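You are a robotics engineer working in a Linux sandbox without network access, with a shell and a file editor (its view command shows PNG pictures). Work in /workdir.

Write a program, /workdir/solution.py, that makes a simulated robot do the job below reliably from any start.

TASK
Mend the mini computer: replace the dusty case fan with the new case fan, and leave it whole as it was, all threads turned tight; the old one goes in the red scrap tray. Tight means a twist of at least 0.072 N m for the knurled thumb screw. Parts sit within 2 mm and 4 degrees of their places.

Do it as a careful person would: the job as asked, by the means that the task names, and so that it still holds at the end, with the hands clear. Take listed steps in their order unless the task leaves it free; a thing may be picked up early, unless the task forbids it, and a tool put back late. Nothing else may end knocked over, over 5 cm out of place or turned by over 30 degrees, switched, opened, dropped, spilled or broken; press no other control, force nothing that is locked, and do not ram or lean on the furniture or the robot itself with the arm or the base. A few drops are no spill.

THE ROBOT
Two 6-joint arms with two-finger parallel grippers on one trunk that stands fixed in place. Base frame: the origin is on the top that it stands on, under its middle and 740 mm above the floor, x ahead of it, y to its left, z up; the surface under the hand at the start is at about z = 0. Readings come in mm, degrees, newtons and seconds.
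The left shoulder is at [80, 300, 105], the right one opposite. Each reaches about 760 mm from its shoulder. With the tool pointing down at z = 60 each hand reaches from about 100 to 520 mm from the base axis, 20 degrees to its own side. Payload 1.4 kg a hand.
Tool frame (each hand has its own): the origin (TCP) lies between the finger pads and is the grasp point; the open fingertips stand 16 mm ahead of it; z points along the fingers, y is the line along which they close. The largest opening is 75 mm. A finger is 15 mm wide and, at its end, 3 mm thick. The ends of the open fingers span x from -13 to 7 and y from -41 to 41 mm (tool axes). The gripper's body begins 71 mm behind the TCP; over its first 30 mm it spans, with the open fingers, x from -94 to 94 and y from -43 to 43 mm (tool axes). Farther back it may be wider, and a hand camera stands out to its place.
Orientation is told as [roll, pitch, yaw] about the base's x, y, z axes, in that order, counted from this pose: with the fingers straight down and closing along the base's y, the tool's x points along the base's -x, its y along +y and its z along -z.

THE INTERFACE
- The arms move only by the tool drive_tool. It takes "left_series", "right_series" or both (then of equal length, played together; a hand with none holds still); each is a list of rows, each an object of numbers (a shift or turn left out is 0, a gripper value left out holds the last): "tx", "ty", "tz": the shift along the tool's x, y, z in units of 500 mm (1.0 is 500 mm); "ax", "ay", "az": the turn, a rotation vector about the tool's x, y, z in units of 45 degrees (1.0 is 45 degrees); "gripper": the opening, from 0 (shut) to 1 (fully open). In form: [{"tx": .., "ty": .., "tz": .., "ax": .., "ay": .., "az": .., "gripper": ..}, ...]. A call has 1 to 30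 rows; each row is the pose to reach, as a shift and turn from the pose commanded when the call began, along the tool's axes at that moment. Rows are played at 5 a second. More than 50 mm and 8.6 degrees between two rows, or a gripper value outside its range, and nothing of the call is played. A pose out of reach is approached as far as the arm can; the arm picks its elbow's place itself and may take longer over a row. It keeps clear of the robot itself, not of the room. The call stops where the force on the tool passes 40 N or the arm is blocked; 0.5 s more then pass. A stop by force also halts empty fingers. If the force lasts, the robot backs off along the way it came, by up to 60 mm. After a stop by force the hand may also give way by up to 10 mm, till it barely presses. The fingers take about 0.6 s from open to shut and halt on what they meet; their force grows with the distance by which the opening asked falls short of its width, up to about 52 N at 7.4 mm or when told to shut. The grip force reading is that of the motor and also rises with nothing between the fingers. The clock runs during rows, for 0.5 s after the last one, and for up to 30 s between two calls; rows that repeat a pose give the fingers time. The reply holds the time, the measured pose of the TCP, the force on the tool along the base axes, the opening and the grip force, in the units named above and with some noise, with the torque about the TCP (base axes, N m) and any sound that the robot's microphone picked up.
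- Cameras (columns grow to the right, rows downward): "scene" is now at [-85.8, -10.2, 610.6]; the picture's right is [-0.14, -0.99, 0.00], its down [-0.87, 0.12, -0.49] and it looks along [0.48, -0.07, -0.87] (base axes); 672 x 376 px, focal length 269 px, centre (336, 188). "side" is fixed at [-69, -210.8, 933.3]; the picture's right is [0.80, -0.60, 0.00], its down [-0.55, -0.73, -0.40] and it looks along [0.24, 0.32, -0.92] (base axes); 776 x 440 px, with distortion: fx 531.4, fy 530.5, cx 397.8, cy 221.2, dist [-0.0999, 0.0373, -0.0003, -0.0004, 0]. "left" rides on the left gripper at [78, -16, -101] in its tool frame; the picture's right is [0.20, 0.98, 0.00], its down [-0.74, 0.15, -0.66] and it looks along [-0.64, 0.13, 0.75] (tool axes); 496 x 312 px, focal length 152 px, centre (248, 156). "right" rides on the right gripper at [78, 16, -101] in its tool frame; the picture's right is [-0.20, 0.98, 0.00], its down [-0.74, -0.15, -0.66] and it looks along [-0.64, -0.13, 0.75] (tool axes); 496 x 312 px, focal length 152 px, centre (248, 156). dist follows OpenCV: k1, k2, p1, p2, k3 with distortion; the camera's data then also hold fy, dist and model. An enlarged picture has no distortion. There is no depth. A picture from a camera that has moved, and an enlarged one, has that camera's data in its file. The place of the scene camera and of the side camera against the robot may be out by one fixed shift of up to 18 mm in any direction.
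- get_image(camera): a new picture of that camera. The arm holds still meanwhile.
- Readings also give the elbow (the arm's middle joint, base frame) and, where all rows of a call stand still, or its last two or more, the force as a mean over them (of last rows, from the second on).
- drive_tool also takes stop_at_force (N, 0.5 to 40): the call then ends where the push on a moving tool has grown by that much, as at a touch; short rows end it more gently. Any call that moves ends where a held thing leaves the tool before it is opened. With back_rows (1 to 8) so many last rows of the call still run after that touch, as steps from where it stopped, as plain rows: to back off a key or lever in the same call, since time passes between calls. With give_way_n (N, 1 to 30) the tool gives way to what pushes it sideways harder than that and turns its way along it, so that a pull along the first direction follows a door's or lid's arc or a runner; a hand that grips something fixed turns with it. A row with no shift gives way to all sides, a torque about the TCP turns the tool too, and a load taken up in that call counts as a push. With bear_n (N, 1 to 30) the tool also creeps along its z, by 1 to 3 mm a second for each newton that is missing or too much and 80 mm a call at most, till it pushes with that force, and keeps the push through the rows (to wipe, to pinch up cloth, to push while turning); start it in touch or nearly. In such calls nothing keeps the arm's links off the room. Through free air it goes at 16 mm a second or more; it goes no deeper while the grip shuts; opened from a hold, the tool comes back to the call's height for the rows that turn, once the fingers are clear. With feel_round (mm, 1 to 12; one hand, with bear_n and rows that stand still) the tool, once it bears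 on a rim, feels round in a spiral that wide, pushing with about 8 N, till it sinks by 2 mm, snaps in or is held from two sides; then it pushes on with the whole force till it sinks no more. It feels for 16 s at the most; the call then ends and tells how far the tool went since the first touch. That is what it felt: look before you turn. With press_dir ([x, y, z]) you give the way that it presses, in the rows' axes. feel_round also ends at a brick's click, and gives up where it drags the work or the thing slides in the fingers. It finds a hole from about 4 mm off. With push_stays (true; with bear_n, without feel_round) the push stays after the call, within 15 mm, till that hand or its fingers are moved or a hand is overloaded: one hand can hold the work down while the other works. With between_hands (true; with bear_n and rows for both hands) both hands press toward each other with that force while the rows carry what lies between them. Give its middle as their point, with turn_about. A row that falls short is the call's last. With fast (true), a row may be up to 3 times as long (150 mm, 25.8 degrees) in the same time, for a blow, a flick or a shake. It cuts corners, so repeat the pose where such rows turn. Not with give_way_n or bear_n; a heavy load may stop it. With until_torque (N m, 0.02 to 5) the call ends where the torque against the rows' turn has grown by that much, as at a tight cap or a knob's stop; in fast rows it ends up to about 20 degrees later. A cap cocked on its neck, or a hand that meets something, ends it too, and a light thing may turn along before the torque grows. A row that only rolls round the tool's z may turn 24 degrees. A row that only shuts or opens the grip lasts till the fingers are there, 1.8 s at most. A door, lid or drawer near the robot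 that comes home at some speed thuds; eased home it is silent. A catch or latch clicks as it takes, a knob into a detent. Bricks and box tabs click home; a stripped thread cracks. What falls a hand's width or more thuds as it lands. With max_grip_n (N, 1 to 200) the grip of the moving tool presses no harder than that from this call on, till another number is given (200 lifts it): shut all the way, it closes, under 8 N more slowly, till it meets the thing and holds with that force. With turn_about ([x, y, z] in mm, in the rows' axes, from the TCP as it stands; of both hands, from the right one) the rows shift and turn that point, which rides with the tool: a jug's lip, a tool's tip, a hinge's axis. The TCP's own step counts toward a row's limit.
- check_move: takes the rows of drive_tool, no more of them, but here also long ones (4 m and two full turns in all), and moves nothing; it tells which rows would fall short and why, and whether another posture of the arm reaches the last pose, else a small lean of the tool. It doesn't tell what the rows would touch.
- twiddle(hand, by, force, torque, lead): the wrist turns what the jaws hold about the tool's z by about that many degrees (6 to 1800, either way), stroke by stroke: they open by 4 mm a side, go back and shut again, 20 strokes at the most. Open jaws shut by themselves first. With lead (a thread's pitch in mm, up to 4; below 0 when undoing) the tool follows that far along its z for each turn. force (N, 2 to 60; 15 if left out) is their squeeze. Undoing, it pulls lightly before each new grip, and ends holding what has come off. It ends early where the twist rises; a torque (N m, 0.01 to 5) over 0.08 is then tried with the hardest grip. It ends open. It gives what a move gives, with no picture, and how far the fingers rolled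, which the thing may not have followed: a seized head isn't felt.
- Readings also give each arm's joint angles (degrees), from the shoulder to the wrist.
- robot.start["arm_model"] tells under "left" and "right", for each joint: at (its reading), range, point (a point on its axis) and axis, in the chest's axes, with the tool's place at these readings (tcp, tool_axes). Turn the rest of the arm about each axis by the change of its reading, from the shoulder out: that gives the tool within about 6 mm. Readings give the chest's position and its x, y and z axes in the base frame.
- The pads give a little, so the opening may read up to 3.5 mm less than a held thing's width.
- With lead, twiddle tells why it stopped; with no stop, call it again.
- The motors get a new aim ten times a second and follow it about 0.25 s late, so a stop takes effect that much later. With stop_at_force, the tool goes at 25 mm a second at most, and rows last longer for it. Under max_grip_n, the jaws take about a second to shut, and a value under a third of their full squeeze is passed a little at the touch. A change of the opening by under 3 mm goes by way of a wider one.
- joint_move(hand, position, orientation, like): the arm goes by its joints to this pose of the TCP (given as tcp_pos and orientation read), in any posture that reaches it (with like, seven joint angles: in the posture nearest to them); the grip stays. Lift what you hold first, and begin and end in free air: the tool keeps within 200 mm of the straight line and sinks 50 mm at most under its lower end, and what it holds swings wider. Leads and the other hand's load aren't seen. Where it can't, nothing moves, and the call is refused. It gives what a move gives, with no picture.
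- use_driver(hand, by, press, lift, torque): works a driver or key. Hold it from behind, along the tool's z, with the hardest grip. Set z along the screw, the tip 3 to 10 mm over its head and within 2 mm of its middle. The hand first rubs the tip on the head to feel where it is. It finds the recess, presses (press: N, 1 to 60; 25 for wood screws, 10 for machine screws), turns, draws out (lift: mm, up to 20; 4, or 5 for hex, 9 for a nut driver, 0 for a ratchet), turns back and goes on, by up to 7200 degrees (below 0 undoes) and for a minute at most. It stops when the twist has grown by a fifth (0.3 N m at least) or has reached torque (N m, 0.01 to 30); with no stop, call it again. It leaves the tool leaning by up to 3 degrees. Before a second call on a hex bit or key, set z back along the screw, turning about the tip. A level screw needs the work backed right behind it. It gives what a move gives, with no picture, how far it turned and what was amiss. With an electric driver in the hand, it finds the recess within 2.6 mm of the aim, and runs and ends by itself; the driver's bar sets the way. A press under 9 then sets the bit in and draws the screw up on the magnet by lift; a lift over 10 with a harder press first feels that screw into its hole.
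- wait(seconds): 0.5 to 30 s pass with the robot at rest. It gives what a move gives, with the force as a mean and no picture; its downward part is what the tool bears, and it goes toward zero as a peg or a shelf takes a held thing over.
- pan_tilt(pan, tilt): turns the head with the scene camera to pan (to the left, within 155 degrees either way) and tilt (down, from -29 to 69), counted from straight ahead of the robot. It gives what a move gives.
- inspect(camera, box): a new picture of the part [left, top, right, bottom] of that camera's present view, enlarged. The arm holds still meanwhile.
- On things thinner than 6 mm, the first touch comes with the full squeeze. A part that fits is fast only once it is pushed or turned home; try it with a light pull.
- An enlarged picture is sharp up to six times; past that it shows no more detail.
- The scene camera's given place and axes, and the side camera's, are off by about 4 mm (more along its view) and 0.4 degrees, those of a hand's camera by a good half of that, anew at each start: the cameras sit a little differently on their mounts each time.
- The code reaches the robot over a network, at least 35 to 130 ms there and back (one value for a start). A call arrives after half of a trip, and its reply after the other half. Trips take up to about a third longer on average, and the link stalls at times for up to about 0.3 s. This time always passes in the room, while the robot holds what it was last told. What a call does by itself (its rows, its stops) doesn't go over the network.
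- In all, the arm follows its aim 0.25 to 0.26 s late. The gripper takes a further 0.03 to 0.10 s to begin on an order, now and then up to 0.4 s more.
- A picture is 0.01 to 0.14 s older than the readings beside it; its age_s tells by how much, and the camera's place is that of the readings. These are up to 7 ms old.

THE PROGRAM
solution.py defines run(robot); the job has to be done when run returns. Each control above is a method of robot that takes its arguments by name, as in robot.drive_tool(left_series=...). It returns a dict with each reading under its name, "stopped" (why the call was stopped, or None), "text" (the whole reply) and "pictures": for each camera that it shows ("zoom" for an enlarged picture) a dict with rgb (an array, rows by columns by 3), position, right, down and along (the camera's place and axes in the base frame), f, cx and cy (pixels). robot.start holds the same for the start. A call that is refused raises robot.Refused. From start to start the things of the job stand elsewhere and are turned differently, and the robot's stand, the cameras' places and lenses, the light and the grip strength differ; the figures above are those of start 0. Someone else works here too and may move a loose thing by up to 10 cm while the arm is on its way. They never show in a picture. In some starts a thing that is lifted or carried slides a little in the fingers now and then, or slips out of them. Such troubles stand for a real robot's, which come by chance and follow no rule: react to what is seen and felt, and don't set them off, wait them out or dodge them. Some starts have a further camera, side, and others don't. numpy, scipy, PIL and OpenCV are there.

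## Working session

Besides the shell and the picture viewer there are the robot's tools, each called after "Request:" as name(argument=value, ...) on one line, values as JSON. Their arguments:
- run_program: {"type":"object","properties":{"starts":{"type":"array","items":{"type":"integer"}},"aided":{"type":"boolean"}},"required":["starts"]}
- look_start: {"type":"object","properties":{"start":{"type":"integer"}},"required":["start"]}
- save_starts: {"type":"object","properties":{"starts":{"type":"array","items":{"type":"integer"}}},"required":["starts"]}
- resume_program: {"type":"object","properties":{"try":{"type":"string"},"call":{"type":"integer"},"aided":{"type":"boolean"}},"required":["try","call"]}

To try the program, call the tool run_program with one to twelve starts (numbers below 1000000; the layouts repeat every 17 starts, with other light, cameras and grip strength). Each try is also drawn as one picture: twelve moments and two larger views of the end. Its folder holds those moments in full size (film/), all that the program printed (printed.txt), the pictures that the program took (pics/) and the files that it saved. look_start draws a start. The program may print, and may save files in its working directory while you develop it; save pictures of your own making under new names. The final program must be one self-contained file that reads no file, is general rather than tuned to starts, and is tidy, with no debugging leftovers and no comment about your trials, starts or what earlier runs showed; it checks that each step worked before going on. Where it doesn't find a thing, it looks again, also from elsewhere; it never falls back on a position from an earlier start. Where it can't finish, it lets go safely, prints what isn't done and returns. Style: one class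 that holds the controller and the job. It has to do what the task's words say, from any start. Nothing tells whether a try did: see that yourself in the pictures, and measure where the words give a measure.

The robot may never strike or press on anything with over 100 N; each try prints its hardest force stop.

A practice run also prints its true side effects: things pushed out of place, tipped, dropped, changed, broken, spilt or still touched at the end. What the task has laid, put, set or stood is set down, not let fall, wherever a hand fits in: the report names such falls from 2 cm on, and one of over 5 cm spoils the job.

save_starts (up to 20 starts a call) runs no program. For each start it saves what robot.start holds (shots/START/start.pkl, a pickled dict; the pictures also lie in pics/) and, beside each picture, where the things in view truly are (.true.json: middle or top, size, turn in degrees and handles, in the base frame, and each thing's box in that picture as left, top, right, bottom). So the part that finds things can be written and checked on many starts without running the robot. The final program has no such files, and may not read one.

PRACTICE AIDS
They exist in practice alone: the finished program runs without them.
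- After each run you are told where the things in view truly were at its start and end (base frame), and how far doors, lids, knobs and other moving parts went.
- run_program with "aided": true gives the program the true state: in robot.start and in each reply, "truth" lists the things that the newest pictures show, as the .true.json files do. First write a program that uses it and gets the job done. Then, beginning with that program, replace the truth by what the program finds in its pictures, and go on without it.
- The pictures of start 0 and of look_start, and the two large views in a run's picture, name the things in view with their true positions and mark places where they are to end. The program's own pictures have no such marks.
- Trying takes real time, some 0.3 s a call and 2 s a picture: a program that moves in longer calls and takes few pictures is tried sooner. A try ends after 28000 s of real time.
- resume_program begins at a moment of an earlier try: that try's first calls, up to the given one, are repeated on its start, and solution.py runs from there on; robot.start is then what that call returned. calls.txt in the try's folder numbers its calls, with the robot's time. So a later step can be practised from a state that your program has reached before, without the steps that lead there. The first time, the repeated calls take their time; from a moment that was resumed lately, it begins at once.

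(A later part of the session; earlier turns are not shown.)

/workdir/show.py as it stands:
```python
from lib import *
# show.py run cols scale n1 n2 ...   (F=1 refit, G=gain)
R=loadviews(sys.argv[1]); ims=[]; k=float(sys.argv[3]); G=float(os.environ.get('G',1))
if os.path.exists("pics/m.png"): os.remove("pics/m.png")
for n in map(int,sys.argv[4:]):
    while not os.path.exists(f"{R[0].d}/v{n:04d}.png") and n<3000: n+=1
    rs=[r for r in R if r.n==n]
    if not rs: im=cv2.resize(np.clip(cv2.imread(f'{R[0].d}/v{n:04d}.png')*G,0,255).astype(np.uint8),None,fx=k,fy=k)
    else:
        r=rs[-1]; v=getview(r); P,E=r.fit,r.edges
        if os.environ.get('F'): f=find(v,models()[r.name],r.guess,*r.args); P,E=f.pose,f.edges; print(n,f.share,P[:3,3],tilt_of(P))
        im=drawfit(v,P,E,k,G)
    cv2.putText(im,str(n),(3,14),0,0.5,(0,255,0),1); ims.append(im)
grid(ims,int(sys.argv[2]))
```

View /workdir/runs/032_start28/film.png

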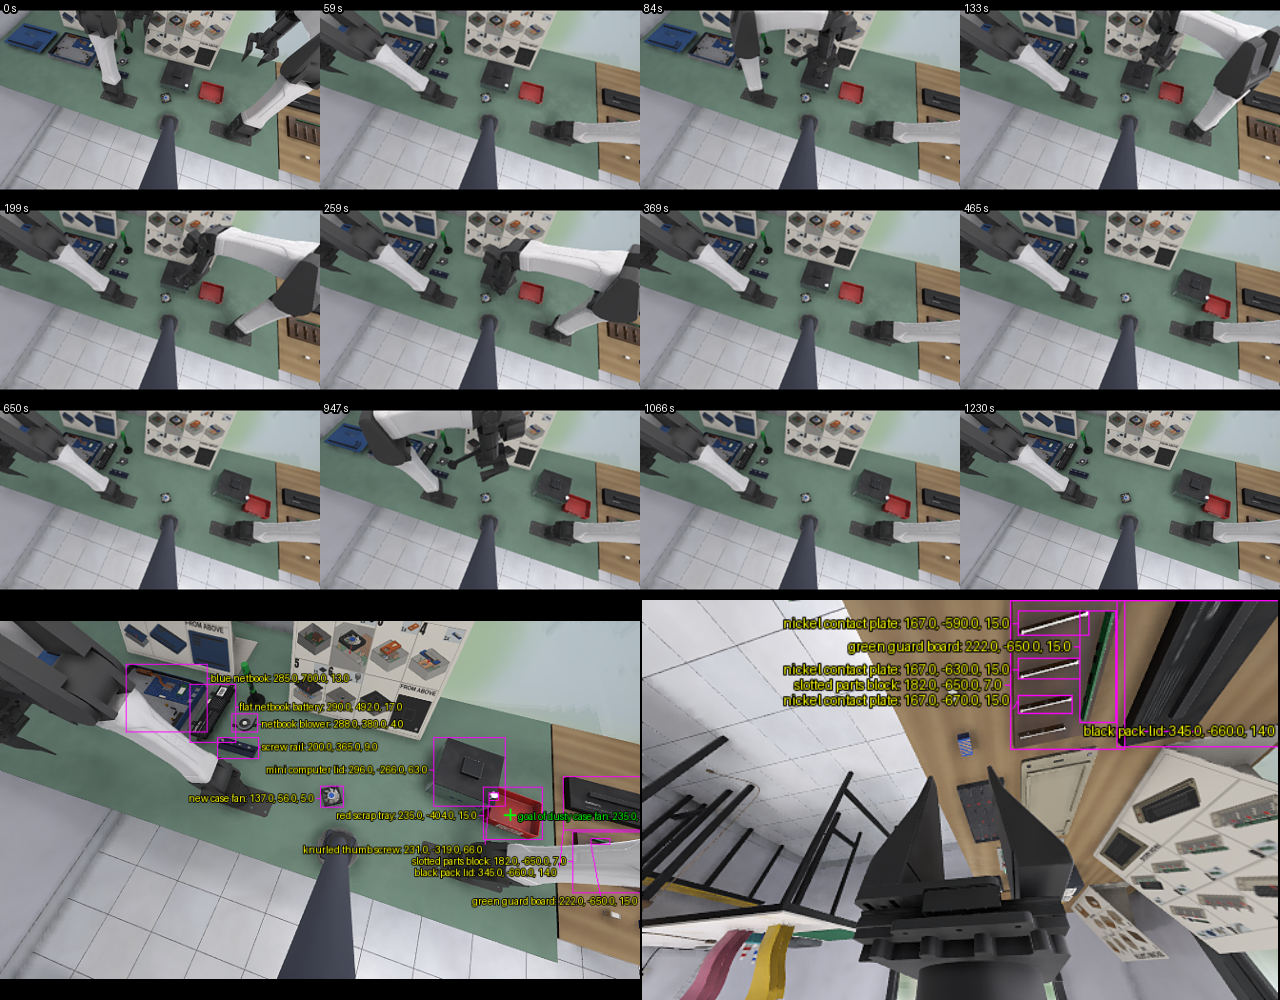

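```bash
cd /workdir && ./L 032_start28/ 0 54 | grep -v "glide" | cut -c1-170; for s in 25 26 27; do echo == $s; grep "screw_rise\|RAISED" runs/032_start$s/log.txt | cut -c1-150; done; python show.py 032_start28/ 2 1 52 53 132 133
```

```text
 0 0 STEP 0 find the things
 0 0 WAKE left 
 6 16 mount [74.36 -16.63 -98.1]
 6 16 WAKE right 
 14 38 mount [78.36 16.11 -102.98]
 14 38 SURVEY 
 14 38 SEARCH lid [52,0,26] 
 15 38 fit 15 scene lid r300 share 0.37 hits 168/648 (351.5,-545.0,44.6 y87.8 t2.6) d [111.5 -265. -7.4 2.3 1.7 87.8] 10.3s
 15 38 fit 15 scene lid r300 share 0.47 hits 213/648 (269.1,41.0,55.7 y90.2 t2.1) d [29.1 -239. 3.7 -1.8 -1.5 90.2] 10.5s
 16 38 fit 16 scene lid r20 share 0.84 hits 379/648 (270.4,41.0,54.0 y90.3 t3.4) d [1.3 -0. -1.7 -0.1 -1.2 0.1] 0.8s
 16 38 fit 16 scene computer r20 share 0.44 hits 183/420 (260.0,40.2,23.1 y90.2 t3.3) d [-9.1 -0.9 -32.6 -0.1 -1.1 -0.] 0.5s
 17 38 fit 17 scene lid r6 share 0.79 hits 358/648 (270.4,41.0,54.0 y0.3 t3.5) d [0. 0. 0. 0. -0.1 0.] 0.4s
 18 38 fit 18 scene lid r18 share 0.84 hits 379/648 (270.5,41.0,53.8 y0.3 t3.4) d [0.1 0. -0.2 0. -0. 0.] 0.7s
 18 38 learn [0. 0. 0. 0. 0. 0.] [270.39 41. 0.25]
 18 38 SEARCH scrap tray [0] 
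 19 38 fit 19 scene scrap tray r300 share 0.85 hits 100/236 (246.7,-162.6,0.3 y-0.1 t1.4) d [6.7 117.4 0.3 -0.5 1.3 -0.1] 1.9s
 19 38 fit 19 scene scrap tray r300 share 0.58 hits 69/236 (444.2,28.8,4.1 y-1.9 t1.8) d [204.2 -251.2 4.1 -1.8 -0.2 -1.9] 2.2s
 20 38 fit 20 scene scrap tray r20 share 0.99 hits 117/236 (240.6,-157.9,8.4 y-0.1 t0.9) d [-6.1 4.7 8.1 0.1 -0.5 -0.] 0.3s
 20 38 SEARCH new fan [0] 
 21 38 fit 21 scene new fan r300 share 0.50 hits 89/272 (504.8,23.3,1.0 y-29.2 t1.5) d [264.8 303.3 1. -1.1 1. -29.2] 2.4s
 21 38 fit 21 scene new fan r300 share 0.69 hits 125/272 (138.1,66.3,5.4 y-58.8 t0.7) d [-101.9 -213.7 5.4 0.5 -0.4 -58.8] 2.1s
 22 38 fit 22 scene new fan r20 share 0.98 hits 177/272 (140.2,66.6,1.5 y-58.6 t0.5) d [2.1 0.3 -3.9 0.2 0.4 0.1] 0.6s
 22 38 fit 22 scene dusty fan r20 share 0.90 hits 169/280 (140.2,66.6,1.5 y-58.6 t0.7) d [2. 0.3 -3.9 0.4 0.3 0.2] 0.6s
 22 38 CALIBRATE left 
 25 84 fit 25 left lid r30 share 0.69 hits 293/648 (270.8,43.2,54.5 y0.5 t2.6) d [0.3 2.2 0.7 2.2 5.1 0.3] 0.6s
 26 84 fit 26 left lid r42 share 0.68 hits 292/648 (270.8,43.2,54.5 y0.5 t2.6) d [0.3 2.2 0.7 2.2 5.1 0.3] 0.6s
 26 84 learn [0. 0.4 -0.02 -2.86 0.11 -0.05] [281.07 31.33 0.48]
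 28 90 fit 28 left lid r12 share 0.92 hits 379/648 (280.0,30.9,54.0 y0.3 t0.2) d [-1.1 -0.4 1.9 0.1 -0.2 -0.2] 0.6s
 28 90 learn [-0.5 -0.21 0.94 -3.21 -0.15 -0.42] [280.56 34.52 0.53]
 31 99 fit 31 left lid r12 share 0.90 hits 359/648 (279.2,34.5,50.2 y0.7 t1.5) d [-1.1 0. -2.6 0.6 -1.5 0.3] 0.6s
 31 99 learn [-0.84 0.45 -0.04 -2.72 -0.68 -0.39] [281.25 32.87 0.95]
 33 104 fit 33 left lid r12 share 0.82 hits 317/648 (281.9,32.5,51.1 y0.7 t0.5) d [0.8 -0.3 -0.4 -0.4 1.5 -0.4] 0.5s
 33 104 learn [-0.85 0.51 -0.17 -2.74 -0.6 -0.41] [282.16 32.5 0.88]
 35 115 CALIBRATE right 
 38 127 fit 38 right lid r30 share 0.94 hits 385/648 (266.3,36.0,56.4 y1.1 t1.1) d [-16.4 3.7 4.9 0.8 -1.3 0.3] 0.6s
 38 127 learn [-1.91 0.58 0.12 0.24 -0.17 -0.34] [275.45 27.45 -0.5]
 40 133 fit 40 right lid r12 share 0.93 hits 368/648 (274.4,25.5,51.6 y-0.8 t1.5) d [-0.9 -2. -0.4 -0.4 -1.3 -0.3] 0.5s
 40 133 learn [-2.16 0.47 0.4 0.7 -1.05 0.06] [271.47 24.85 -1.35]
 43 141 fit 43 right lid r12 share 0.97 hits 409/648 (270.9,26.7,51.6 y-1.2 t0.7) d [-0.3 2. -0.6 -0. 1. 0.2] 0.6s
 43 141 learn [-1.99 -0.28 1.39 0.33 -0.85 0.67] [269.78 23.66 -1.72]
 45 146 fit 45 right lid r12 share 0.97 hits 363/648 (269.9,24.2,51.3 y-1.5 t0.9) d [0.3 0.3 -0.8 0.2 0.5 0.1] 0.4s
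 45 146 learn [-1.9 -0.3 1.36 0.26 -0.68 0.74] [270.23 24.2 -1.62]
 47 158 STEP 1 undo the thumb screw
 47 158 UNDO_SCREW 
 47 158 SURVEY 
 48 158 fit 48 scene lid r9 share 0.52 hits 234/648 (275.5,25.2,47.1 y-0.1 t4.5) d [5. 0.7 -4.5 -0.6 -5.1 1.4] 0.4s
 49 158 fit 49 scene lid r24 share 0.85 hits 385/648 (270.4,41.0,53.9 y0.3 t3.3) d [-0.1 16.5 2.3 -0.3 -4. 1.7] 0.5s
 49 158 learn [11.86 -9.02 6.24 0.03 1.32 -1.08] [269.99 25.16 -1.31]
 50 158 fit 50 scene scrap tray r9 share 0.54 hits 64/236 (235.7,-165.3,6.4 y-1.2 t2.0) d [-4.8 -7.4 -2. 0.1 1.2 -1.1] 0.2s
 51 158 fit 51 scene scrap tray r24 share 0.99 hits 117/236 (235.3,-172.9,6.8 y-1.2 t2.1) d [-5.3 -15. -1.5 0.1 1.3 -1.1] 0.2s
 52 158 fit 52 scene lid r6 share 0.79 hits 357/648 (270.0,25.4,51.7 y-0.8 t2.2) d [0.1 -0. -0. -0. -0.2 0.] 0.4s
 53 158 fit 53 scene lid r18 share 0.84 hits 379/648 (270.0,25.4,51.7 y-0.8 t2.1) d [0.1 0. -0.1 -0. -0.1 0.] 0.6s
 53 158 learn [21.99 -8.96 12.91 0.19 2.38 -1.33] [269.8 25.37 -1.22]
 53 158 screw_rise -> 2.24
 53 158 TRUTH new[137,56,5]y31; lid[265,30,63]y-90; screw[206,-29,63]y-90
 53 158 STROKE right 2.24 -90 90 
== 25
  49    155   screw_rise -> -0.12
 125    372   screw_rise -> 4.44
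 153    446   screw_rise -> 4.41
 187    482    RAISED pick RuntimeError('the lid does not come up')
 235    544    RAISED pick RuntimeError('the lid does not come up')
 762   1156   screw_rise -> 4.00
 859   1452   screw_rise -> 0.20
== 26
  48    152   screw_rise -> 0.09
 135    385   screw_rise -> 4.69
 165    462   screw_rise -> 4.83
 197    495    RAISED pick RuntimeError('the lid does not come up')
 239    545    RAISED pick RuntimeError('the lid does not come up')
 533    887    RAISED insert RuntimeError('the new fan is not where it was')
 871   1259   screw_rise -> 4.89
 972   1551   RAISED tighten_screw RuntimeError('the thumb screw is not tight yet')
 979   1566   screw_rise -> 0.09
1009   1615   RAISED tighten_screw RuntimeError('the thumb screw is not tight yet')
1016   1630   screw_rise -> 0.05
1049   1688   screw_rise -> 0.04
== 27
  50    161   screw_rise -> 0.10
 129    384   screw_rise -> 4.72
 160    464   screw_rise -> 4.83
 194    501    RAISED pick RuntimeError('the lid does not come up')
 572    952    RAISED pick RuntimeError('the drive bridge is not where it was')
 731   1137   screw_rise -> 3.44
 831   1428   screw_rise -> -0.63
```

View /workdir/pics/m.png

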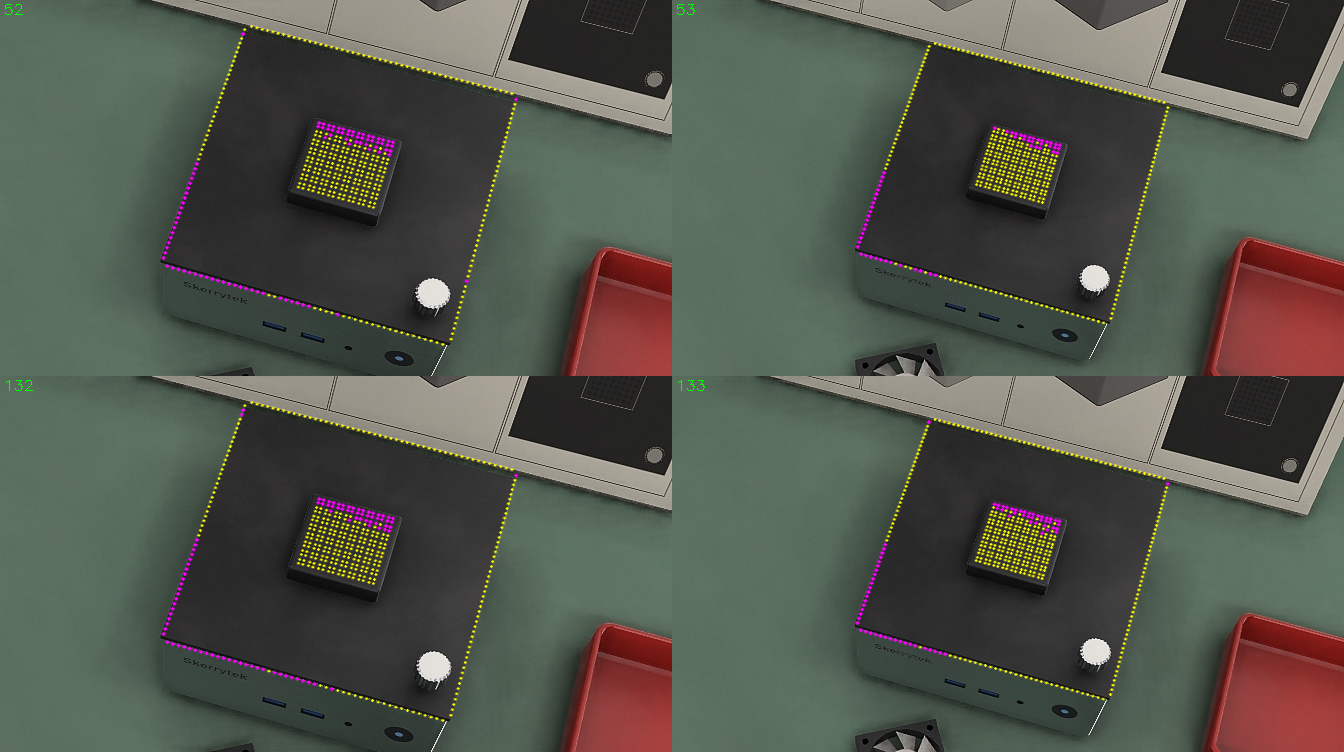

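```bash
cd /workdir && V=1 ./L 032_start25/ 168 290 | grep -v "check\|learn\|scene" | cut -c1-190
```

```text
 171 446 plan -> [right,(0.0,0.0,28.0 y-0.0 t0.0),(248.0,-296.0,0.0 y-0.0 t0.0)]
 171 446 PICK right lid (0.0,0.0,28.0 y-0.0 t0.0) 
 172 451 . r 2 [43.0,-630.7,186.4] F [-0.2,-1.3,-0.2] Tz 0.03 o 58.9 
 173 458 . r 30 [287.5,-332.6,186.6] F [4.0,-2.1,2.8] Tz 0.05 o 58.9 
 174 464 . r 30 [262.8,79.8,164.2] F [-1.2,-2.7,-0.3] Tz -0.01 o 58.9 
 175 466 . r 7 [263.0,79.6,106.8] F [0.0,-0.5,2.5] Tz -0.07 o 58.9 
 176 466 fit 176 right lid r12 share 0.90 hits 378/648 (256.1,84.5,52.9 y0.6 t0.5) d [-1. 1. 1.1 0.1 0.5 -0.1] 0.7s
 177 468 . r 5 [265.2,80.9,97.0] F [1.7,2.2,1.4] Tz -0.03 o 58.9 
 177 468 glide miss [-0.7 0.6 -0.7 0.8 -0.2 0.]
 178 468 fit 178 right lid r6 share 0.90 hits 372/648 (257.4,84.5,52.5 y0.7 t0.3) d [0.2 -0. 0.2 0. -0.1 0.] 0.4s
 179 470 . r 4 {'stop_at_force': 22} [264.9,80.4,88.3] F [2.0,4.8,3.4] Tz -0.02 o 58.9 
 180 472 . r 4 {'stop_at_force': 22} [265.9,79.2,83.9] F [0.6,1.3,1.7] Tz -0.09 o 58.9 
 181 473 . r 2 {'stop_at_force': 22} [266.5,80.3,82.6] F [-6.1,-7.5,-2.0] Tz 0.0 o 58.9 
 181 473 feel miss [0.2 -0.4 -1. -0. -0.1 0.1]
 182 474 . r 2 {'max_grip_n': 25} [266.6,80.0,81.6] F [3.7,6.9,4.9] Tz 0.02 o 47.9 
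 183 476 . r 4 {'stop_at_force': 22} [266.4,79.3,82.0] F [-1.1,-0.9,-2.6] Tz -0.02 o 47.9 
 183 476 feel HELD [-0.1 -0.8 -10.8 -0.1 0. -0.]
 184 477 . r 2 {'stop_at_force': 22} [265.4,80.1,81.2] F [5.6,8.4,7.2] Tz 0.09 o 47.9 
 184 477 feel miss [-0. -0.6 -0.5 0.1 -0. -0.]
 184 477 LET_GO right 
 185 478 . r 5 [265.8,79.7,80.9] F [5.2,7.2,8.0] Tz 0.08 o 47.9 
 186 480 . r 2 [265.6,80.3,81.5] F [-0.1,-1.1,0.5] Tz -0.02 o 56.6 
 187 482 . r 7 [264.3,76.2,109.1] F [1.8,4.9,0.3] Tz 0.03 o 56.6 
 187 482 glide miss [-1.8 -3.2 -1.4 1.2 -0.7 -0.1]
 187 482 RAISED pick RuntimeError('the lid does not come up')
 187 482 TRUTH new[111,14,5]y134; lid[265,80,63]y-90; screw[206,21,67]y80; compu[265,80,29]y-90; tray[240,-120,15]y-90
 187 482 SET_ASIDE lid 
 187 482 SURVEY 
 188 489 . r 30 [287.9,-290.8,185.9] F [-4.5,0.1,-4.0] Tz -0.05 o 56.6 
 189 495 . r 30 [37.3,-626.0,184.9] F [1.1,6.1,-3.9] Tz -0.07 o 56.6 
 190 497 . r 5 [36.9,-626.9,185.3] F [1.0,5.5,-3.1] Tz -0.03 o 56.6 
 210 497 plan -> [right,(0.0,0.0,28.0 y90.0 t0.0),(296.0,-296.0,0.0 y-0.0 t0.0)]
 210 497 PICK right lid (0.0,0.0,28.0 y90.0 t0.0) 
 211 503 . r 2 [36.9,-627.0,185.6] F [0.3,0.0,-0.5] Tz 0.01 o 58.5 
 212 510 . r 30 [288.2,-336.2,185.8] F [-2.2,-0.5,-3.0] Tz -0.04 o 58.5 
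 213 516 . r 30 [267.2,73.1,162.5] F [-0.7,-1.0,1.9] Tz -0.05 o 58.5 
 214 518 . r 7 [269.4,75.0,104.7] F [-0.2,-0.4,0.9] Tz 0.07 o 58.5 
 215 518 fit 215 right lid r12 share 0.90 hits 375/648 (257.5,84.7,52.8 y0.7 t0.2) d [-0.1 0.9 0.5 0.2 0.1 -0.1] 0.6s
 216 520 . r 5 [264.6,83.8,98.9] F [-4.0,-9.5,-3.2] Tz 0.05 o 58.5 
 216 520 glide miss [-0.1 1.9 1.1 3.4 -1.8 0.5]
 217 520 fit 217 right lid r6 share 0.87 hits 361/648 (257.2,85.1,52.7 y0.9 t0.1) d [-0.4 0.5 0.2 -0.1 -0.3 0.1] 0.4s
 218 522 . r 5 [265.1,84.0,98.2] F [-2.0,-4.1,0.4] Tz 0.03 o 58.5 
 218 522 glide miss [0.5 1.7 0.2 3.3 -1.8 0.4]
 219 522 fit 219 right lid r6 share 0.87 hits 357/648 (257.3,85.4,52.4 y0.9 t0.1) d [-0.1 0.3 0. 0.1 0. 0.] 0.4s
 220 524 . r 5 [265.9,83.2,98.4] F [-4.6,-9.7,-3.6] Tz 0.04 o 58.5 
 220 524 glide miss [0.5 1.2 0.4 3. -1.7 0.3]
 221 524 fit 221 right lid r6 share 0.87 hits 359/648 (257.4,85.1,52.3 y0.9 t0.1) d [-0. -0.2 0.1 -0.1 -0. 0.] 0.4s
 222 526 . r 5 [265.2,80.5,97.0] F [5.1,9.5,3.0] Tz 0.04 o 58.5 
 222 526 glide miss [-0.8 -1.5 -1.7 2.5 -1.4 0.2]
 223 526 fit 223 right lid r6 share 0.89 hits 368/648 (257.2,84.6,52.4 y0.8 t0.1) d [-0.3 -0.5 0.2 0. 0. -0.1] 0.4s
 224 528 . r 5 [266.1,82.7,102.8] F [-4.9,-8.8,-3.8] Tz 0.06 o 58.5 
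 224 528 glide miss [0.4 1.7 4.6 3.3 -1.5 0.3]
 225 528 fit 225 right lid r6 share 0.88 hits 363/648 (258.0,84.9,52.1 y0.8 t0.1) d [0.7 0.3 -0.2 -0. 0.1 -0.] 0.4s
 226 530 . r 4 {'stop_at_force': 22} [266.3,83.8,94.9] F [-4.8,-9.3,-2.6] Tz 0.05 o 58.5 
 227 532 . r 4 {'stop_at_force': 22} [266.6,82.3,90.8] F [-2.1,-4.2,-0.3] Tz 0.02 o 58.5 
 228 533 . r 4 {'stop_at_force': 22} [266.8,81.1,84.6] F [-4.6,-10.0,-3.3] Tz 0.04 o 58.5 
 229 534 . r 2 {'stop_at_force': 22} [266.5,80.8,82.3] F [-5.5,-9.1,-2.8] Tz 0.06 o 58.5 
 229 534 feel miss [-0.3 -1. -1.5 1. -0.5 0.1]
 230 536 . r 2 {'max_grip_n': 25} [266.4,81.8,82.1] F [-5.4,-9.0,0.4] Tz 0.07 o 47.9 
 231 537 . r 4 {'stop_at_force': 22} [266.0,81.9,84.4] F [0.8,1.5,0.6] Tz 0.09 o 47.9 
 231 537 feel HELD [-0.3 -0.5 -9.4 0.6 -0.3 -0.1]
 232 538 . r 2 {'stop_at_force': 22} [266.2,82.0,82.0] F [4.2,9.2,9.9] Tz -0.02 o 47.9 
 232 538 feel miss [-0.1 0.1 -0.1 0.2 -0.1 -0.2]
 232 538 LET_GO right 
 233 540 . r 5 [266.2,82.0,82.0] F [3.6,7.1,8.1] Tz -0.03 o 47.9 
 234 542 . r 2 [265.8,82.3,82.5] F [0.3,-0.9,0.4] Tz 0.0 o 56.6 
 235 544 . r 7 [265.2,81.0,107.2] F [3.8,7.4,1.2] Tz -0.04 o 56.6 
 235 544 glide miss [0.3 -1.4 -3.5 2.6 -1.6 0.]
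 235 544 RAISED pick RuntimeError('the lid does not come up')
 235 544 TRUTH new[111,14,5]y134; lid[265,80,63]y-90; screw[206,21,67]y80; compu[265,80,29]y-90; tray[240,-120,15]y-90
 235 544 SET_ASIDE lid 
 235 544 SURVEY 
 236 551 . r 30 [288.7,-273.2,188.4] F [-4.0,-1.6,-2.5] Tz 0.09 o 56.6 
 237 557 . r 30 [52.6,-618.3,186.4] F [-0.1,5.5,-4.7] Tz 0.02 o 56.6 
 238 559 . r 6 [43.0,-628.5,187.1] F [0.7,6.7,-4.1] Tz 0.06 o 56.6 
 262 559 plan -> [right,(0.0,0.0,28.0 y-0.0 t0.0),(248.0,-296.0,0.0 y-0.0 t0.0)]
 262 559 PICK right lid (0.0,0.0,28.0 y-0.0 t0.0) 
 263 565 . r 2 [43.4,-628.6,187.4] F [-0.3,-0.4,0.4] Tz 0.02 o 58.5 
 264 571 . r 30 [286.5,-331.3,185.8] F [4.4,-0.4,2.6] Tz 0.05 o 58.5 
 265 578 . r 30 [263.3,77.3,167.0] F [0.2,-1.1,1.5] Tz 0.05 o 58.5 
 266 580 . r 7 [263.9,78.5,107.6] F [-1.8,-1.9,0.2] Tz -0.07 o 58.5 
 267 580 fit 267 right lid r12 share 0.90 hits 375/648 (258.4,84.9,51.3 y0.7 t0.2) d [0.5 0.4 -0.9 0.1 0.2 0.] 0.6s
 268 582 . r 5 [265.1,80.1,96.5] F [1.6,0.9,2.2] Tz -0.06 o 58.5 
 268 582 glide miss [-0.1 -1.6 -1.2 0.4 -0.3 -0.]
 269 582 fit 269 right lid r6 share 0.89 hits 368/648 (257.8,84.4,51.8 y0.7 t0.3) d [-0.6 -0.4 0.3 -0.1 0.1 -0.] 0.4s
 270 584 . r 5 [265.5,82.0,98.2] F [-2.9,-6.9,-1.7] Tz 0.02 o 58.5 
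 270 584 glide miss [0.9 0.5 0.1 1. -0.6 0.1]
 271 584 fit 271 right lid r6 share 0.89 hits 370/648 (257.6,84.1,51.7 y0.7 t0.3) d [-0.3 -0.5 -0.2 -0. 0.1 -0.] 0.4s
 272 586 . r 4 {'stop_at_force': 22} [265.6,82.2,91.4] F [1.9,2.5,2.9] Tz 0.03 o 58.5 
 273 587 . r 4 {'stop_at_force': 22} [264.9,82.1,87.0] F [-2.5,-4.9,-1.2] Tz 0.03 o 58.5 
 274 588 . r 3 {'stop_at_force': 22} [265.1,82.9,82.1] F [-5.6,-9.1,-3.8] Tz 0.01 o 58.5 
 274 588 feel miss [0.8 1.8 -1.6 0.2 -0.1 -0.1]
 275 590 . r 2 {'max_grip_n': 25} [264.9,82.0,81.3] F [6.8,9.6,5.3] Tz 0.06 o 47.9 
 276 591 . r 4 {'stop_at_force': 22} [265.2,82.6,85.2] F [-4.2,-8.0,-3.9] Tz 0.05 o 47.9 
 277 593 . r 4 {'stop_at_force': 22} [265.5,82.1,91.3] F [5.8,9.2,1.2] Tz 0.11 o 47.9 
 277 593 feel miss [0.2 0.3 -1.1 0.3 -0.2 -0.]
 278 593 fit 278 right lid r6 share 0.86 hits 344/648 (258.3,86.1,62.2 y0.8 t0.5) d [0.3 1.4 0.5 0.2 -0.1 0.1] 0.4s
 278 593 TRUTH new[111,14,5]y134; lid[265,81,72]y-90; screw[206,21,72]y72; compu[265,80,29]y-90; tray[240,-120,15]y-90
 279 600 . r 30 [251.7,-299.7,67.0] F [4.3,1.4,0.7] Tz -0.08 o 47.9 
 280 601 . r 2 [251.7,-299.7,66.9] F [4.2,1.9,0.6] Tz -0.05 o 47.9 
 280 601 SET_DOWN right (248.0,-296.0,0.0 y-0.0 t0.0) 
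 281 602 . r 5 [251.3,-298.0,57.2] F [-0.1,1.1,1.0] Tz -0.07 o 47.9 
 281 602 glide miss [0.2 1.5 -1.6 0.4 0.1 -0.]
 282 602 fit 282 right lid r6 share 0.89 hits 358/648 (248.1,-294.3,28.5 y-0.0 t0.5) d [-0.1 0.1 0.1 0.1 0. 0.] 0.3s
 282 602 LOWER right (248.0,-296.0,0.0 y-0.0 t0.0) 
 283 604 . r 4 {'stop_at_force': 22} [250.8,-298.7,50.2] F [0.1,1.5,1.4] Tz -0.05 o 47.9 
 284 605 . r 4 {'stop_at_force': 22} [251.2,-297.6,44.6] F [0.0,-0.5,1.1] Tz 0.06 o 47.9 
 285 607 . r 4 {'stop_at_force': 22} [251.0,-297.8,37.7] F [2.1,-0.6,0.0] Tz 0.02 o 47.9 
 286 608 . r 4 {'stop_at_force': 22} [251.6,-298.3,32.8] F [0.0,0.3,0.9] Tz 0.05 o 47.9 
 287 610 . r 4 {'stop_at_force': 22} [250.3,-298.8,26.9] F [0.5,-0.2,2.7] Tz 0.07 o 47.9 
 288 611 . r 4 {'stop_at_force': 22} [250.0,-299.6,24.7] F [3.1,1.9,15.6] Tz 0.09 o 47.9 
 289 612 . r 4 {'stop_at_force': 22} [246.9,-299.9,21.3] F [5.2,3.0,28.0] Tz 0.05 o 47.9 
 289 612 feel HELD [-4.8 -0. 4.9 -0.1 1.3 -0.1]
 289 612 LET_GO right 
 290 614 . r 5 [249.4,-299.9,24.2] F [1.9,3.2,15.5] Tz 0.0 o 47.9 
```

```bash
cd /workdir && V=1 ./L 032_start26/ 186 197 | grep -v "check\|learn\|scene" | cut -c1-190;  V=1 ./L 032_start27/ 183 194 | grep -v "check\|learn\|scene" | cut -c1-190
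```

```text
 186 480 fit 186 right lid r12 share 0.95 hits 396/648 (256.3,24.0,51.4 y-0.9 t0.3) d [-0.6 1. -0.8 0.1 0.3 0.1] 0.6s
 187 482 . r 5 [258.9,44.2,103.4] F [-1.1,0.6,2.5] Tz 0.09 o 59.5 
 187 482 glide miss [-0.8 -1.1 -1.9 -0.1 0.1 -0.]
 188 482 fit 188 right lid r6 share 0.95 hits 394/648 (256.2,23.2,50.9 y-0.9 t0.2) d [-0.7 0.1 -0.7 0. 0. -0.] 0.4s
 189 484 . r 4 {'stop_at_force': 22} [257.6,44.7,97.3] F [0.9,1.1,2.4] Tz 0.03 o 59.5 
 190 486 . r 4 {'stop_at_force': 22} [255.5,47.1,92.5] F [0.1,-0.8,2.8] Tz 0.02 o 59.5 
 191 487 . r 2 {'stop_at_force': 22} [257.5,45.0,89.5] F [-0.2,0.6,2.1] Tz -0.03 o 59.5 
 191 487 feel miss [-1.8 -0.7 -0.9 -0.3 0.3 0.]
 192 488 . r 2 {'max_grip_n': 25} [257.6,45.2,89.0] F [-3.5,-2.9,0.4] Tz -0.02 o 47.6 
 193 490 . r 4 {'stop_at_force': 22} [256.7,44.8,91.5] F [-0.1,0.4,-5.0] Tz 0.0 o 47.6 
 193 490 feel HELD [-0.2 -0.3 -9.1 0. -0. 0.]
 194 491 . r 2 {'stop_at_force': 22} [257.0,45.3,88.9] F [4.7,5.3,7.4] Tz 0.06 o 47.6 
 194 491 feel miss [-0.2 -0.1 -0.1 0.1 -0. -0.]
 194 491 LET_GO right 
 195 492 . r 5 [257.2,45.1,89.2] F [0.5,2.7,1.2] Tz 0.03 o 47.6 
 196 493 . r 2 [256.7,44.6,88.5] F [-3.2,-4.6,-2.2] Tz -0.01 o 56.8 
 197 495 . r 7 [255.3,42.4,118.3] F [-2.5,-2.3,-2.3] Tz -0.01 o 56.8 
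 197 495 glide miss [-1.1 -1.4 0.3 -0.2 0.2 0.]
 197 495 RAISED pick RuntimeError('the lid does not come up')
 197 495 TRUTH new[204,158,5]y-32; lid[265,29,63]y-90; screw[207,-30,67]y98; compu[265,30,29]y-90; tray[240,-170,15]y-90
 197 495 SET_ASIDE lid 
 197 495 SURVEY 
 183 486 fit 183 right lid r6 share 0.95 hits 392/648 (266.0,31.6,52.3 y0.5 t0.1) d [-0.2 -0.3 0.4 0. 0. -0.] 0.5s
 184 488 . r 5 [264.0,27.0,100.5] F [4.8,5.1,0.7] Tz 0.08 o 59.5 
 184 488 glide miss [0.1 -0.5 -0.4 0.1 0. 0.]
 185 488 fit 185 right lid r6 share 0.95 hits 394/648 (266.3,32.0,52.0 y0.5 t0.1) d [-0.1 0.4 -0.1 0.1 0. -0.1] 0.4s
 186 490 . r 4 {'stop_at_force': 22} [262.9,26.7,93.3] F [2.9,3.3,2.5] Tz 0.03 o 59.5 
 187 491 . r 4 {'stop_at_force': 22} [263.2,26.0,85.7] F [1.5,1.4,1.2] Tz 0.0 o 59.5 
 188 492 . r 2 {'stop_at_force': 22} [263.8,26.6,85.4] F [-4.5,-5.8,-1.4] Tz -0.06 o 59.5 
 188 492 feel miss [-1.2 -1.4 -0.9 -0.2 0.2 -0.1]
 189 494 . r 2 {'max_grip_n': 25} [264.3,27.8,85.3] F [-0.5,-1.8,0.9] Tz -0.01 o 47.7 
 190 495 . r 4 {'stop_at_force': 22} [264.2,26.2,87.6] F [-0.5,0.0,-3.4] Tz 0.0 o 47.7 
 190 495 feel HELD [-0.6 -0.8 -9.5 -0.1 0.1 0.]
 191 496 . r 2 {'stop_at_force': 22} [264.4,26.4,84.9] F [4.5,6.2,7.1] Tz 0.08 o 47.7 
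 191 496 feel miss [-0.8 -0.8 -1. -0.1 0.1 0.]
 191 496 LET_GO right 
 192 498 . r 5 [264.3,26.4,84.9] F [1.3,1.5,3.2] Tz 0.04 o 47.7 
 193 499 . r 2 [263.0,25.9,83.9] F [-1.1,-1.6,-0.2] Tz 0.01 o 56.6 
 194 501 . r 7 [261.9,24.7,111.9] F [-3.2,-3.9,-1.8] Tz -0.01 o 56.6 
 194 501 glide miss [-0.9 -1.1 -0.8 -0.2 0.1 -0.]
 194 501 RAISED pick RuntimeError('the lid does not come up')
 194 501 TRUTH new[224,220,5]y-164; lid[265,29,63]y-90; screw[206,-29,67]y93; compu[265,30,29]y-90; tray[240,-170,15]y-90
 194 501 SET_ASIDE lid 
 194 501 SURVEY 
```

```bash
cd /workdir && for s in 24 19 22 23; do echo "=== $s"; n=$(grep -m1 "RAISED" runs/032_start$s/log.txt | awk '{print $1}'); V=1 ./L 032_start$s/ $((n-16)) $((n+3)) | grep -v "check\|learn" | cut -c1-230; done
```

```text
=== 24
 398 705 plan -> [left,(0.0,0.0,19.5 y180.0 t0.0),(227.0,147.6,20.5 y-176.9 t0.2)]
 398 705 PICK left new fan (0.0,0.0,19.5 y180.0 t0.0) 
 399 710 . l 2 [59.1,649.6,192.3] F [-0.6,0.4,0.3] Tz 0.01 o 61.3 
 400 716 . l 30 [299.6,383.1,192.3] F [-3.1,-1.0,-1.4] Tz 0.05 o 61.3 
 401 723 . l 30 [192.1,103.9,193.4] F [1.6,-2.8,3.0] Tz 0.03 o 61.3 
 402 730 . l 30 [-11.1,117.2,115.4] F [-1.1,-1.9,1.6] Tz 0.02 o 61.3 
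 403 730 fit 403 left new fan r12 share 0.88 hits 158/272 (8.9,128.6,2.9 y-36.0 t1.0) d [0.4 -6.4 4.5 -1.4 0.6 0.] 0.7s
 404 733 . l 10 [-10.6,108.5,45.5] F [-3.0,-1.9,1.1] Tz 0.04 o 61.3 
 404 733 glide miss [1.3 0.8 -0.6 0.2 -0.4 0.1]
 405 733 fit 405 left new fan r6 share 0.01 hits 2/272 (-1.4,131.0,4.2 y-35.9 t1.0) d [-10.3 2.4 1.3 0. -0. 0.1] 0.5s
 406 733 fit 406 left new fan r18 share 0.06 hits 10/180 (19.5,149.0,5.3 y-30.6 t1.8) d [10.5 20.4 2.4 -0.8 0.3 5.4] 0.6s
 406 733 RAISED pick RuntimeError('the new fan is not where it was')
 406 733 TRUTH new[55,205,5]y57; lid[323,334,11]y-92; screw[262,277,13]y81; compu[266,129,29]y-89; tray[240,-70,15]y-90
 407 735 . l 2 [-10.2,108.8,45.3] F [-1.7,-1.4,0.6] Tz 0.04 o 67.3 
 408 738 . l 10 [-7.7,111.6,116.5] F [0.9,-1.9,-0.3] Tz -0.02 o 67.3 
 408 738 glide miss [1.2 0.5 0.1 -0.2 -0.3 -0.5]
 408 738 BUILD_IN new fan 
 408 738 SURVEY 
 409 744 . l 30 [226.4,120.0,191.6] F [-2.0,3.6,-3.3] Tz -0.05 o 67.3 
=== 19
 403 768 . l 4 {'stop_at_force': 22} [232.5,202.0,28.8] F [-0.4,1.6,1.6] Tz 0.01 o 60.7 
 404 769 . l 4 {'stop_at_force': 22} [232.7,201.9,22.6] F [0.4,-0.2,3.4] Tz 0.02 o 60.7 
 405 770 . l 2 {'stop_at_force': 22} [232.1,201.7,20.7] F [-0.8,1.0,2.1] Tz -0.01 o 60.7 
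 405 770 feel miss [-0.1 -0.1 -0. -0. 0.1 -0.]
 406 772 . l 2 {'max_grip_n': 25} [231.8,201.7,20.2] F [-0.6,0.0,0.0] Tz -0.05 o 49.2 
 407 773 . l 4 {'stop_at_force': 22} [232.0,201.3,27.1] F [-0.1,-0.2,-3.7] Tz -0.04 o 49.2 
 408 775 . l 4 {'stop_at_force': 22} [231.8,201.2,31.8] F [1.2,0.1,-3.7] Tz -0.04 o 49.2 
 409 776 . l 4 {'stop_at_force': 22} [232.4,201.4,37.9] F [-0.1,-0.5,-4.1] Tz -0.02 o 49.2 
 410 777 . l 3 {'stop_at_force': 22} [232.7,201.6,41.8] F [-0.4,-0.8,-2.6] Tz 0.02 o 49.2 
 410 777 feel miss [0.9 -0.6 0.1 -0.1 -0.2 -0.]
 411 777 fit 411 left new fan r6 share 0.96 hits 143/272 (239.6,197.9,19.6 y-26.4 t0.3) d [0.2 -0.2 0.2 -0.1 -0.1 0.] 0.5s
 411 777 TRUTH new[232,198,26]y-117; lid[288,-279,11]y-90; screw[231,-338,13]y93t20; compu[265,30,29]y-90
 412 782 . l 16 [244.4,47.6,91.2] F [-4.3,5.0,-2.4] Tz -0.04 o 49.2 
 412 782 INSERT left 
 413 782 fit 413 left new fan r6 share 0.79 hits 119/272 (250.9,42.3,69.1 y-0.2 t0.2) d [0.3 0. -0.3 -0.1 -0.4 -0.2] 0.5s
 414 782 fit 414 left new fan r18 share 0.80 hits 120/272 (250.9,42.4,68.9 y-0.1 t0.2) d [0.4 0.1 -0.4 0.1 -0.4 -0.1] 0.6s
 415 782 fit 415 left computer r6 share 0.88 hits 285/420 (271.9,30.1,-0.2 y0.2 t0.4) d [-0.2 0.7 -0.7 -0.1 0.2 0.] 0.2s
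 416 785 . l 6 [245.8,48.3,68.7] F [0.6,-0.6,2.6] Tz -0.05 o 49.2 
 416 785 glide miss [0.6 0.3 0.7 0.2 -0.3 -0.1]
 417 785 fit 417 left new fan r6 share 0.89 hits 132/180 (249.8,42.3,47.8 y0.5 t0.5) d [-0.8 -0.2 1.1 0.4 0.3 0.3] 0.4s
 418 785 fit 418 left computer r6 share 0.97 hits 253/420 (271.8,29.2,0.0 y0.1 t0.4) d [-0.1 -0.9 0.1 -0.1 -0.1 -0.1] 0.2s
 419 787 . l 5 [244.9,48.1,63.6] F [-3.2,2.2,-2.6] Tz 0.01 o 49.6 !! stops so far: 1,the hardest at 40 N stopped in row 3 (left hand): the force on the tool passed its limit at 40 N (the readings are from after
 419 787 RAISED glide RuntimeError('the left arm did not arrive: stopped in row 3 (left hand): the force on the tool passed its limit at 40 N (the readings are from after the stop); the commanded pose is now th
 419 787 TRUTH new[248,48,25]y-75; bridg[129,106,7]y-90; lid[288,-279,11]y-90; screw[231,-338,13]y93t20; dusty[236,-119,9]y-90; compu[265,30,29]y-90; tray[238,-120,15]y-1
 420 790 . l 8 [244.3,48.8,92.9] F [0.1,0.7,-2.3] Tz 0.0 o 49.6 !! stops so far: 1,the hardest at 40 N
 421 790 plan -> [left,(0.0,0.1,18.0 y-0.2 t0.6),(264.0,168.0,0.0 y-0.0 t0.0)]
 422 793 . l 15 [258.1,173.8,81.0] F [2.4,-1.7,0.3] Tz 0.06 o 49.6 !! stops so far: 1,the hardest at 40 N
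 422 793 LOWER left (264.0,168.0,0.0 y-0.0 t0.0) 
=== 22
 403 716 plan -> [left,(0.0,0.0,19.5 y-90.0 t0.0),(249.7,-51.3,20.0 y88.3 t0.3)]
 403 716 PICK left new fan (0.0,0.0,19.5 y-90.0 t0.0) 
 404 721 . l 2 [54.3,624.9,188.7] F [0.3,4.6,3.0] Tz 0.01 o 61.0 
 405 728 . l 30 [283.7,269.8,190.8] F [-3.0,0.8,-3.5] Tz -0.06 o 61.0 
 406 733 . l 26 [130.9,19.9,106.8] F [-0.8,0.8,1.1] Tz -0.04 o 61.0 
 407 733 fit 407 left new fan r12 share 0.84 hits 151/272 (137.8,16.2,-0.1 y44.8 t0.9) d [-1.2 -0. 2.3 0.1 0.8 0.3] 0.7s
 408 737 . l 10 [130.5,17.8,35.6] F [-1.3,-0.6,3.8] Tz -0.01 o 61.0 
 408 737 glide miss [-1.1 0.4 -2. 0.5 0.1 0.1]
 409 737 fit 409 left new fan r6 share 0.86 hits 155/272 (135.8,15.3,0.1 y44.6 t0.6) d [-2. -0.9 0.2 -0.3 -0.2 -0.2] 0.5s
 410 739 . l 5 [128.7,15.7,36.8] F [1.5,-2.5,-0.8] Tz -0.02 o 61.0 
 410 739 glide miss [0.4 -0.6 -1.5 -0. 0. 0.1]
 411 739 fit 411 left new fan r6 share 0.85 hits 153/272 (135.8,15.2,0.2 y44.6 t0.3) d [-0.1 -0.1 0.2 -0.3 -0.2 -0.] 0.5s
 412 741 . l 4 {'stop_at_force': 22} [127.6,19.4,32.4] F [0.2,0.3,4.5] Tz -0.02 o 61.0 
 413 742 . l 4 {'stop_at_force': 22} [128.6,21.5,30.2] F [-1.5,-3.1,14.7] Tz -0.11 o 60.8 
 413 742 feel HELD [0.2 4.9 6.4 1.1 -0.1 0.1]
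 413 742 RAISED pick RuntimeError('the fingers did not get the new fan')
 413 742 TRUTH new[129,14,5]y44; duct[110,-108,5]y-1; bridg[161,99,7]y179; lid[311,-463,11]y-91; screw[253,-522,13]y-96t20; compu[262,-68,29]y-92; tray[240,-270,15]y-90
 414 743 . l 2 [127.7,20.8,30.1] F [-4.5,-0.9,13.5] Tz -0.1 o 66.6 
 415 746 . l 11 [128.5,22.4,111.2] F [-0.8,0.0,-3.7] Tz 0.02 o 66.8 
 415 746 glide miss [0.1 0.1 0.2 -0.2 -0.1 -0.1]
 415 746 BUILD_IN new fan 
 415 746 SURVEY 
 416 753 . l 30 [255.3,407.8,190.7] F [0.8,-0.1,1.8] Tz 0.12 o 66.8 
=== 23
 522 865 plan -> [right,(0.0,0.0,22.5 y90.0 t0.0),(242.0,-15.1,42.7 y0.9 t0.2)]
 522 865 PICK right drive bridge (0.0,0.0,22.5 y90.0 t0.0) 
 523 870 . r 2 [38.5,-635.2,190.1] F [0.5,0.0,0.7] Tz -0.05 o 35.0 
 524 876 . r 30 [292.1,-242.8,189.8] F [5.1,0.9,3.2] Tz -0.07 o 35.0 
 525 881 . r 20 [127.1,-97.1,106.5] F [-0.9,0.1,2.6] Tz -0.04 o 35.0 
 526 881 fit 526 right drive bridge r12 share 0.93 hits 167/354 (118.9,-105.2,1.4 y0.1 t1.4) d [-0.7 1.1 3.4 0.5 0.2 -0.] 0.3s
 527 884 . r 10 [128.6,-94.0,40.5] F [-1.6,-0.6,2.1] Tz -0.08 o 35.0 
 527 884 glide miss [-0.1 -0.3 -1.1 -0.3 -0.1 0.1]
 528 884 fit 528 right drive bridge r6 share 0.11 hits 18/354 (111.3,-105.4,1.3 y1.2 t1.3) d [-7.7 -0.2 -0.1 0. -0. 1.] 0.1s
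 529 884 fit 529 right drive bridge r18 share 0.11 hits 16/354 (111.2,-105.5,2.8 y1.5 t2.4) d [-7.7 -0.3 1.4 -0.1 1. 1.3] 0.3s
 529 884 RAISED pick RuntimeError('the drive bridge is not where it was')
 529 884 TRUTH new[243,-9,25]y0; bridg[91,-77,7]y-89; lid[290,-401,11]y-90; screw[230,-461,13]y91t21; dusty[239,-219,9]y-90; tray[240,-220,15]y-90; compu[265,-21,29]y-89
 530 885 . r 2 [129.1,-94.4,39.9] F [-0.1,4.0,1.3] Tz -0.03 o 41.0 
 531 888 . r 10 [129.0,-97.4,109.7] F [-0.5,-0.4,-2.8] Tz -0.04 o 41.0 
 531 888 glide miss [0.5 -1. -1. 0.4 -0.1 0.2]
 531 888 BUILD_IN drive bridge 
 531 888 SURVEY 
 532 895 . r 30 [200.6,-490.8,192.3] F [-2.5,3.0,-4.0] Tz 0.07 o 41.0 
```

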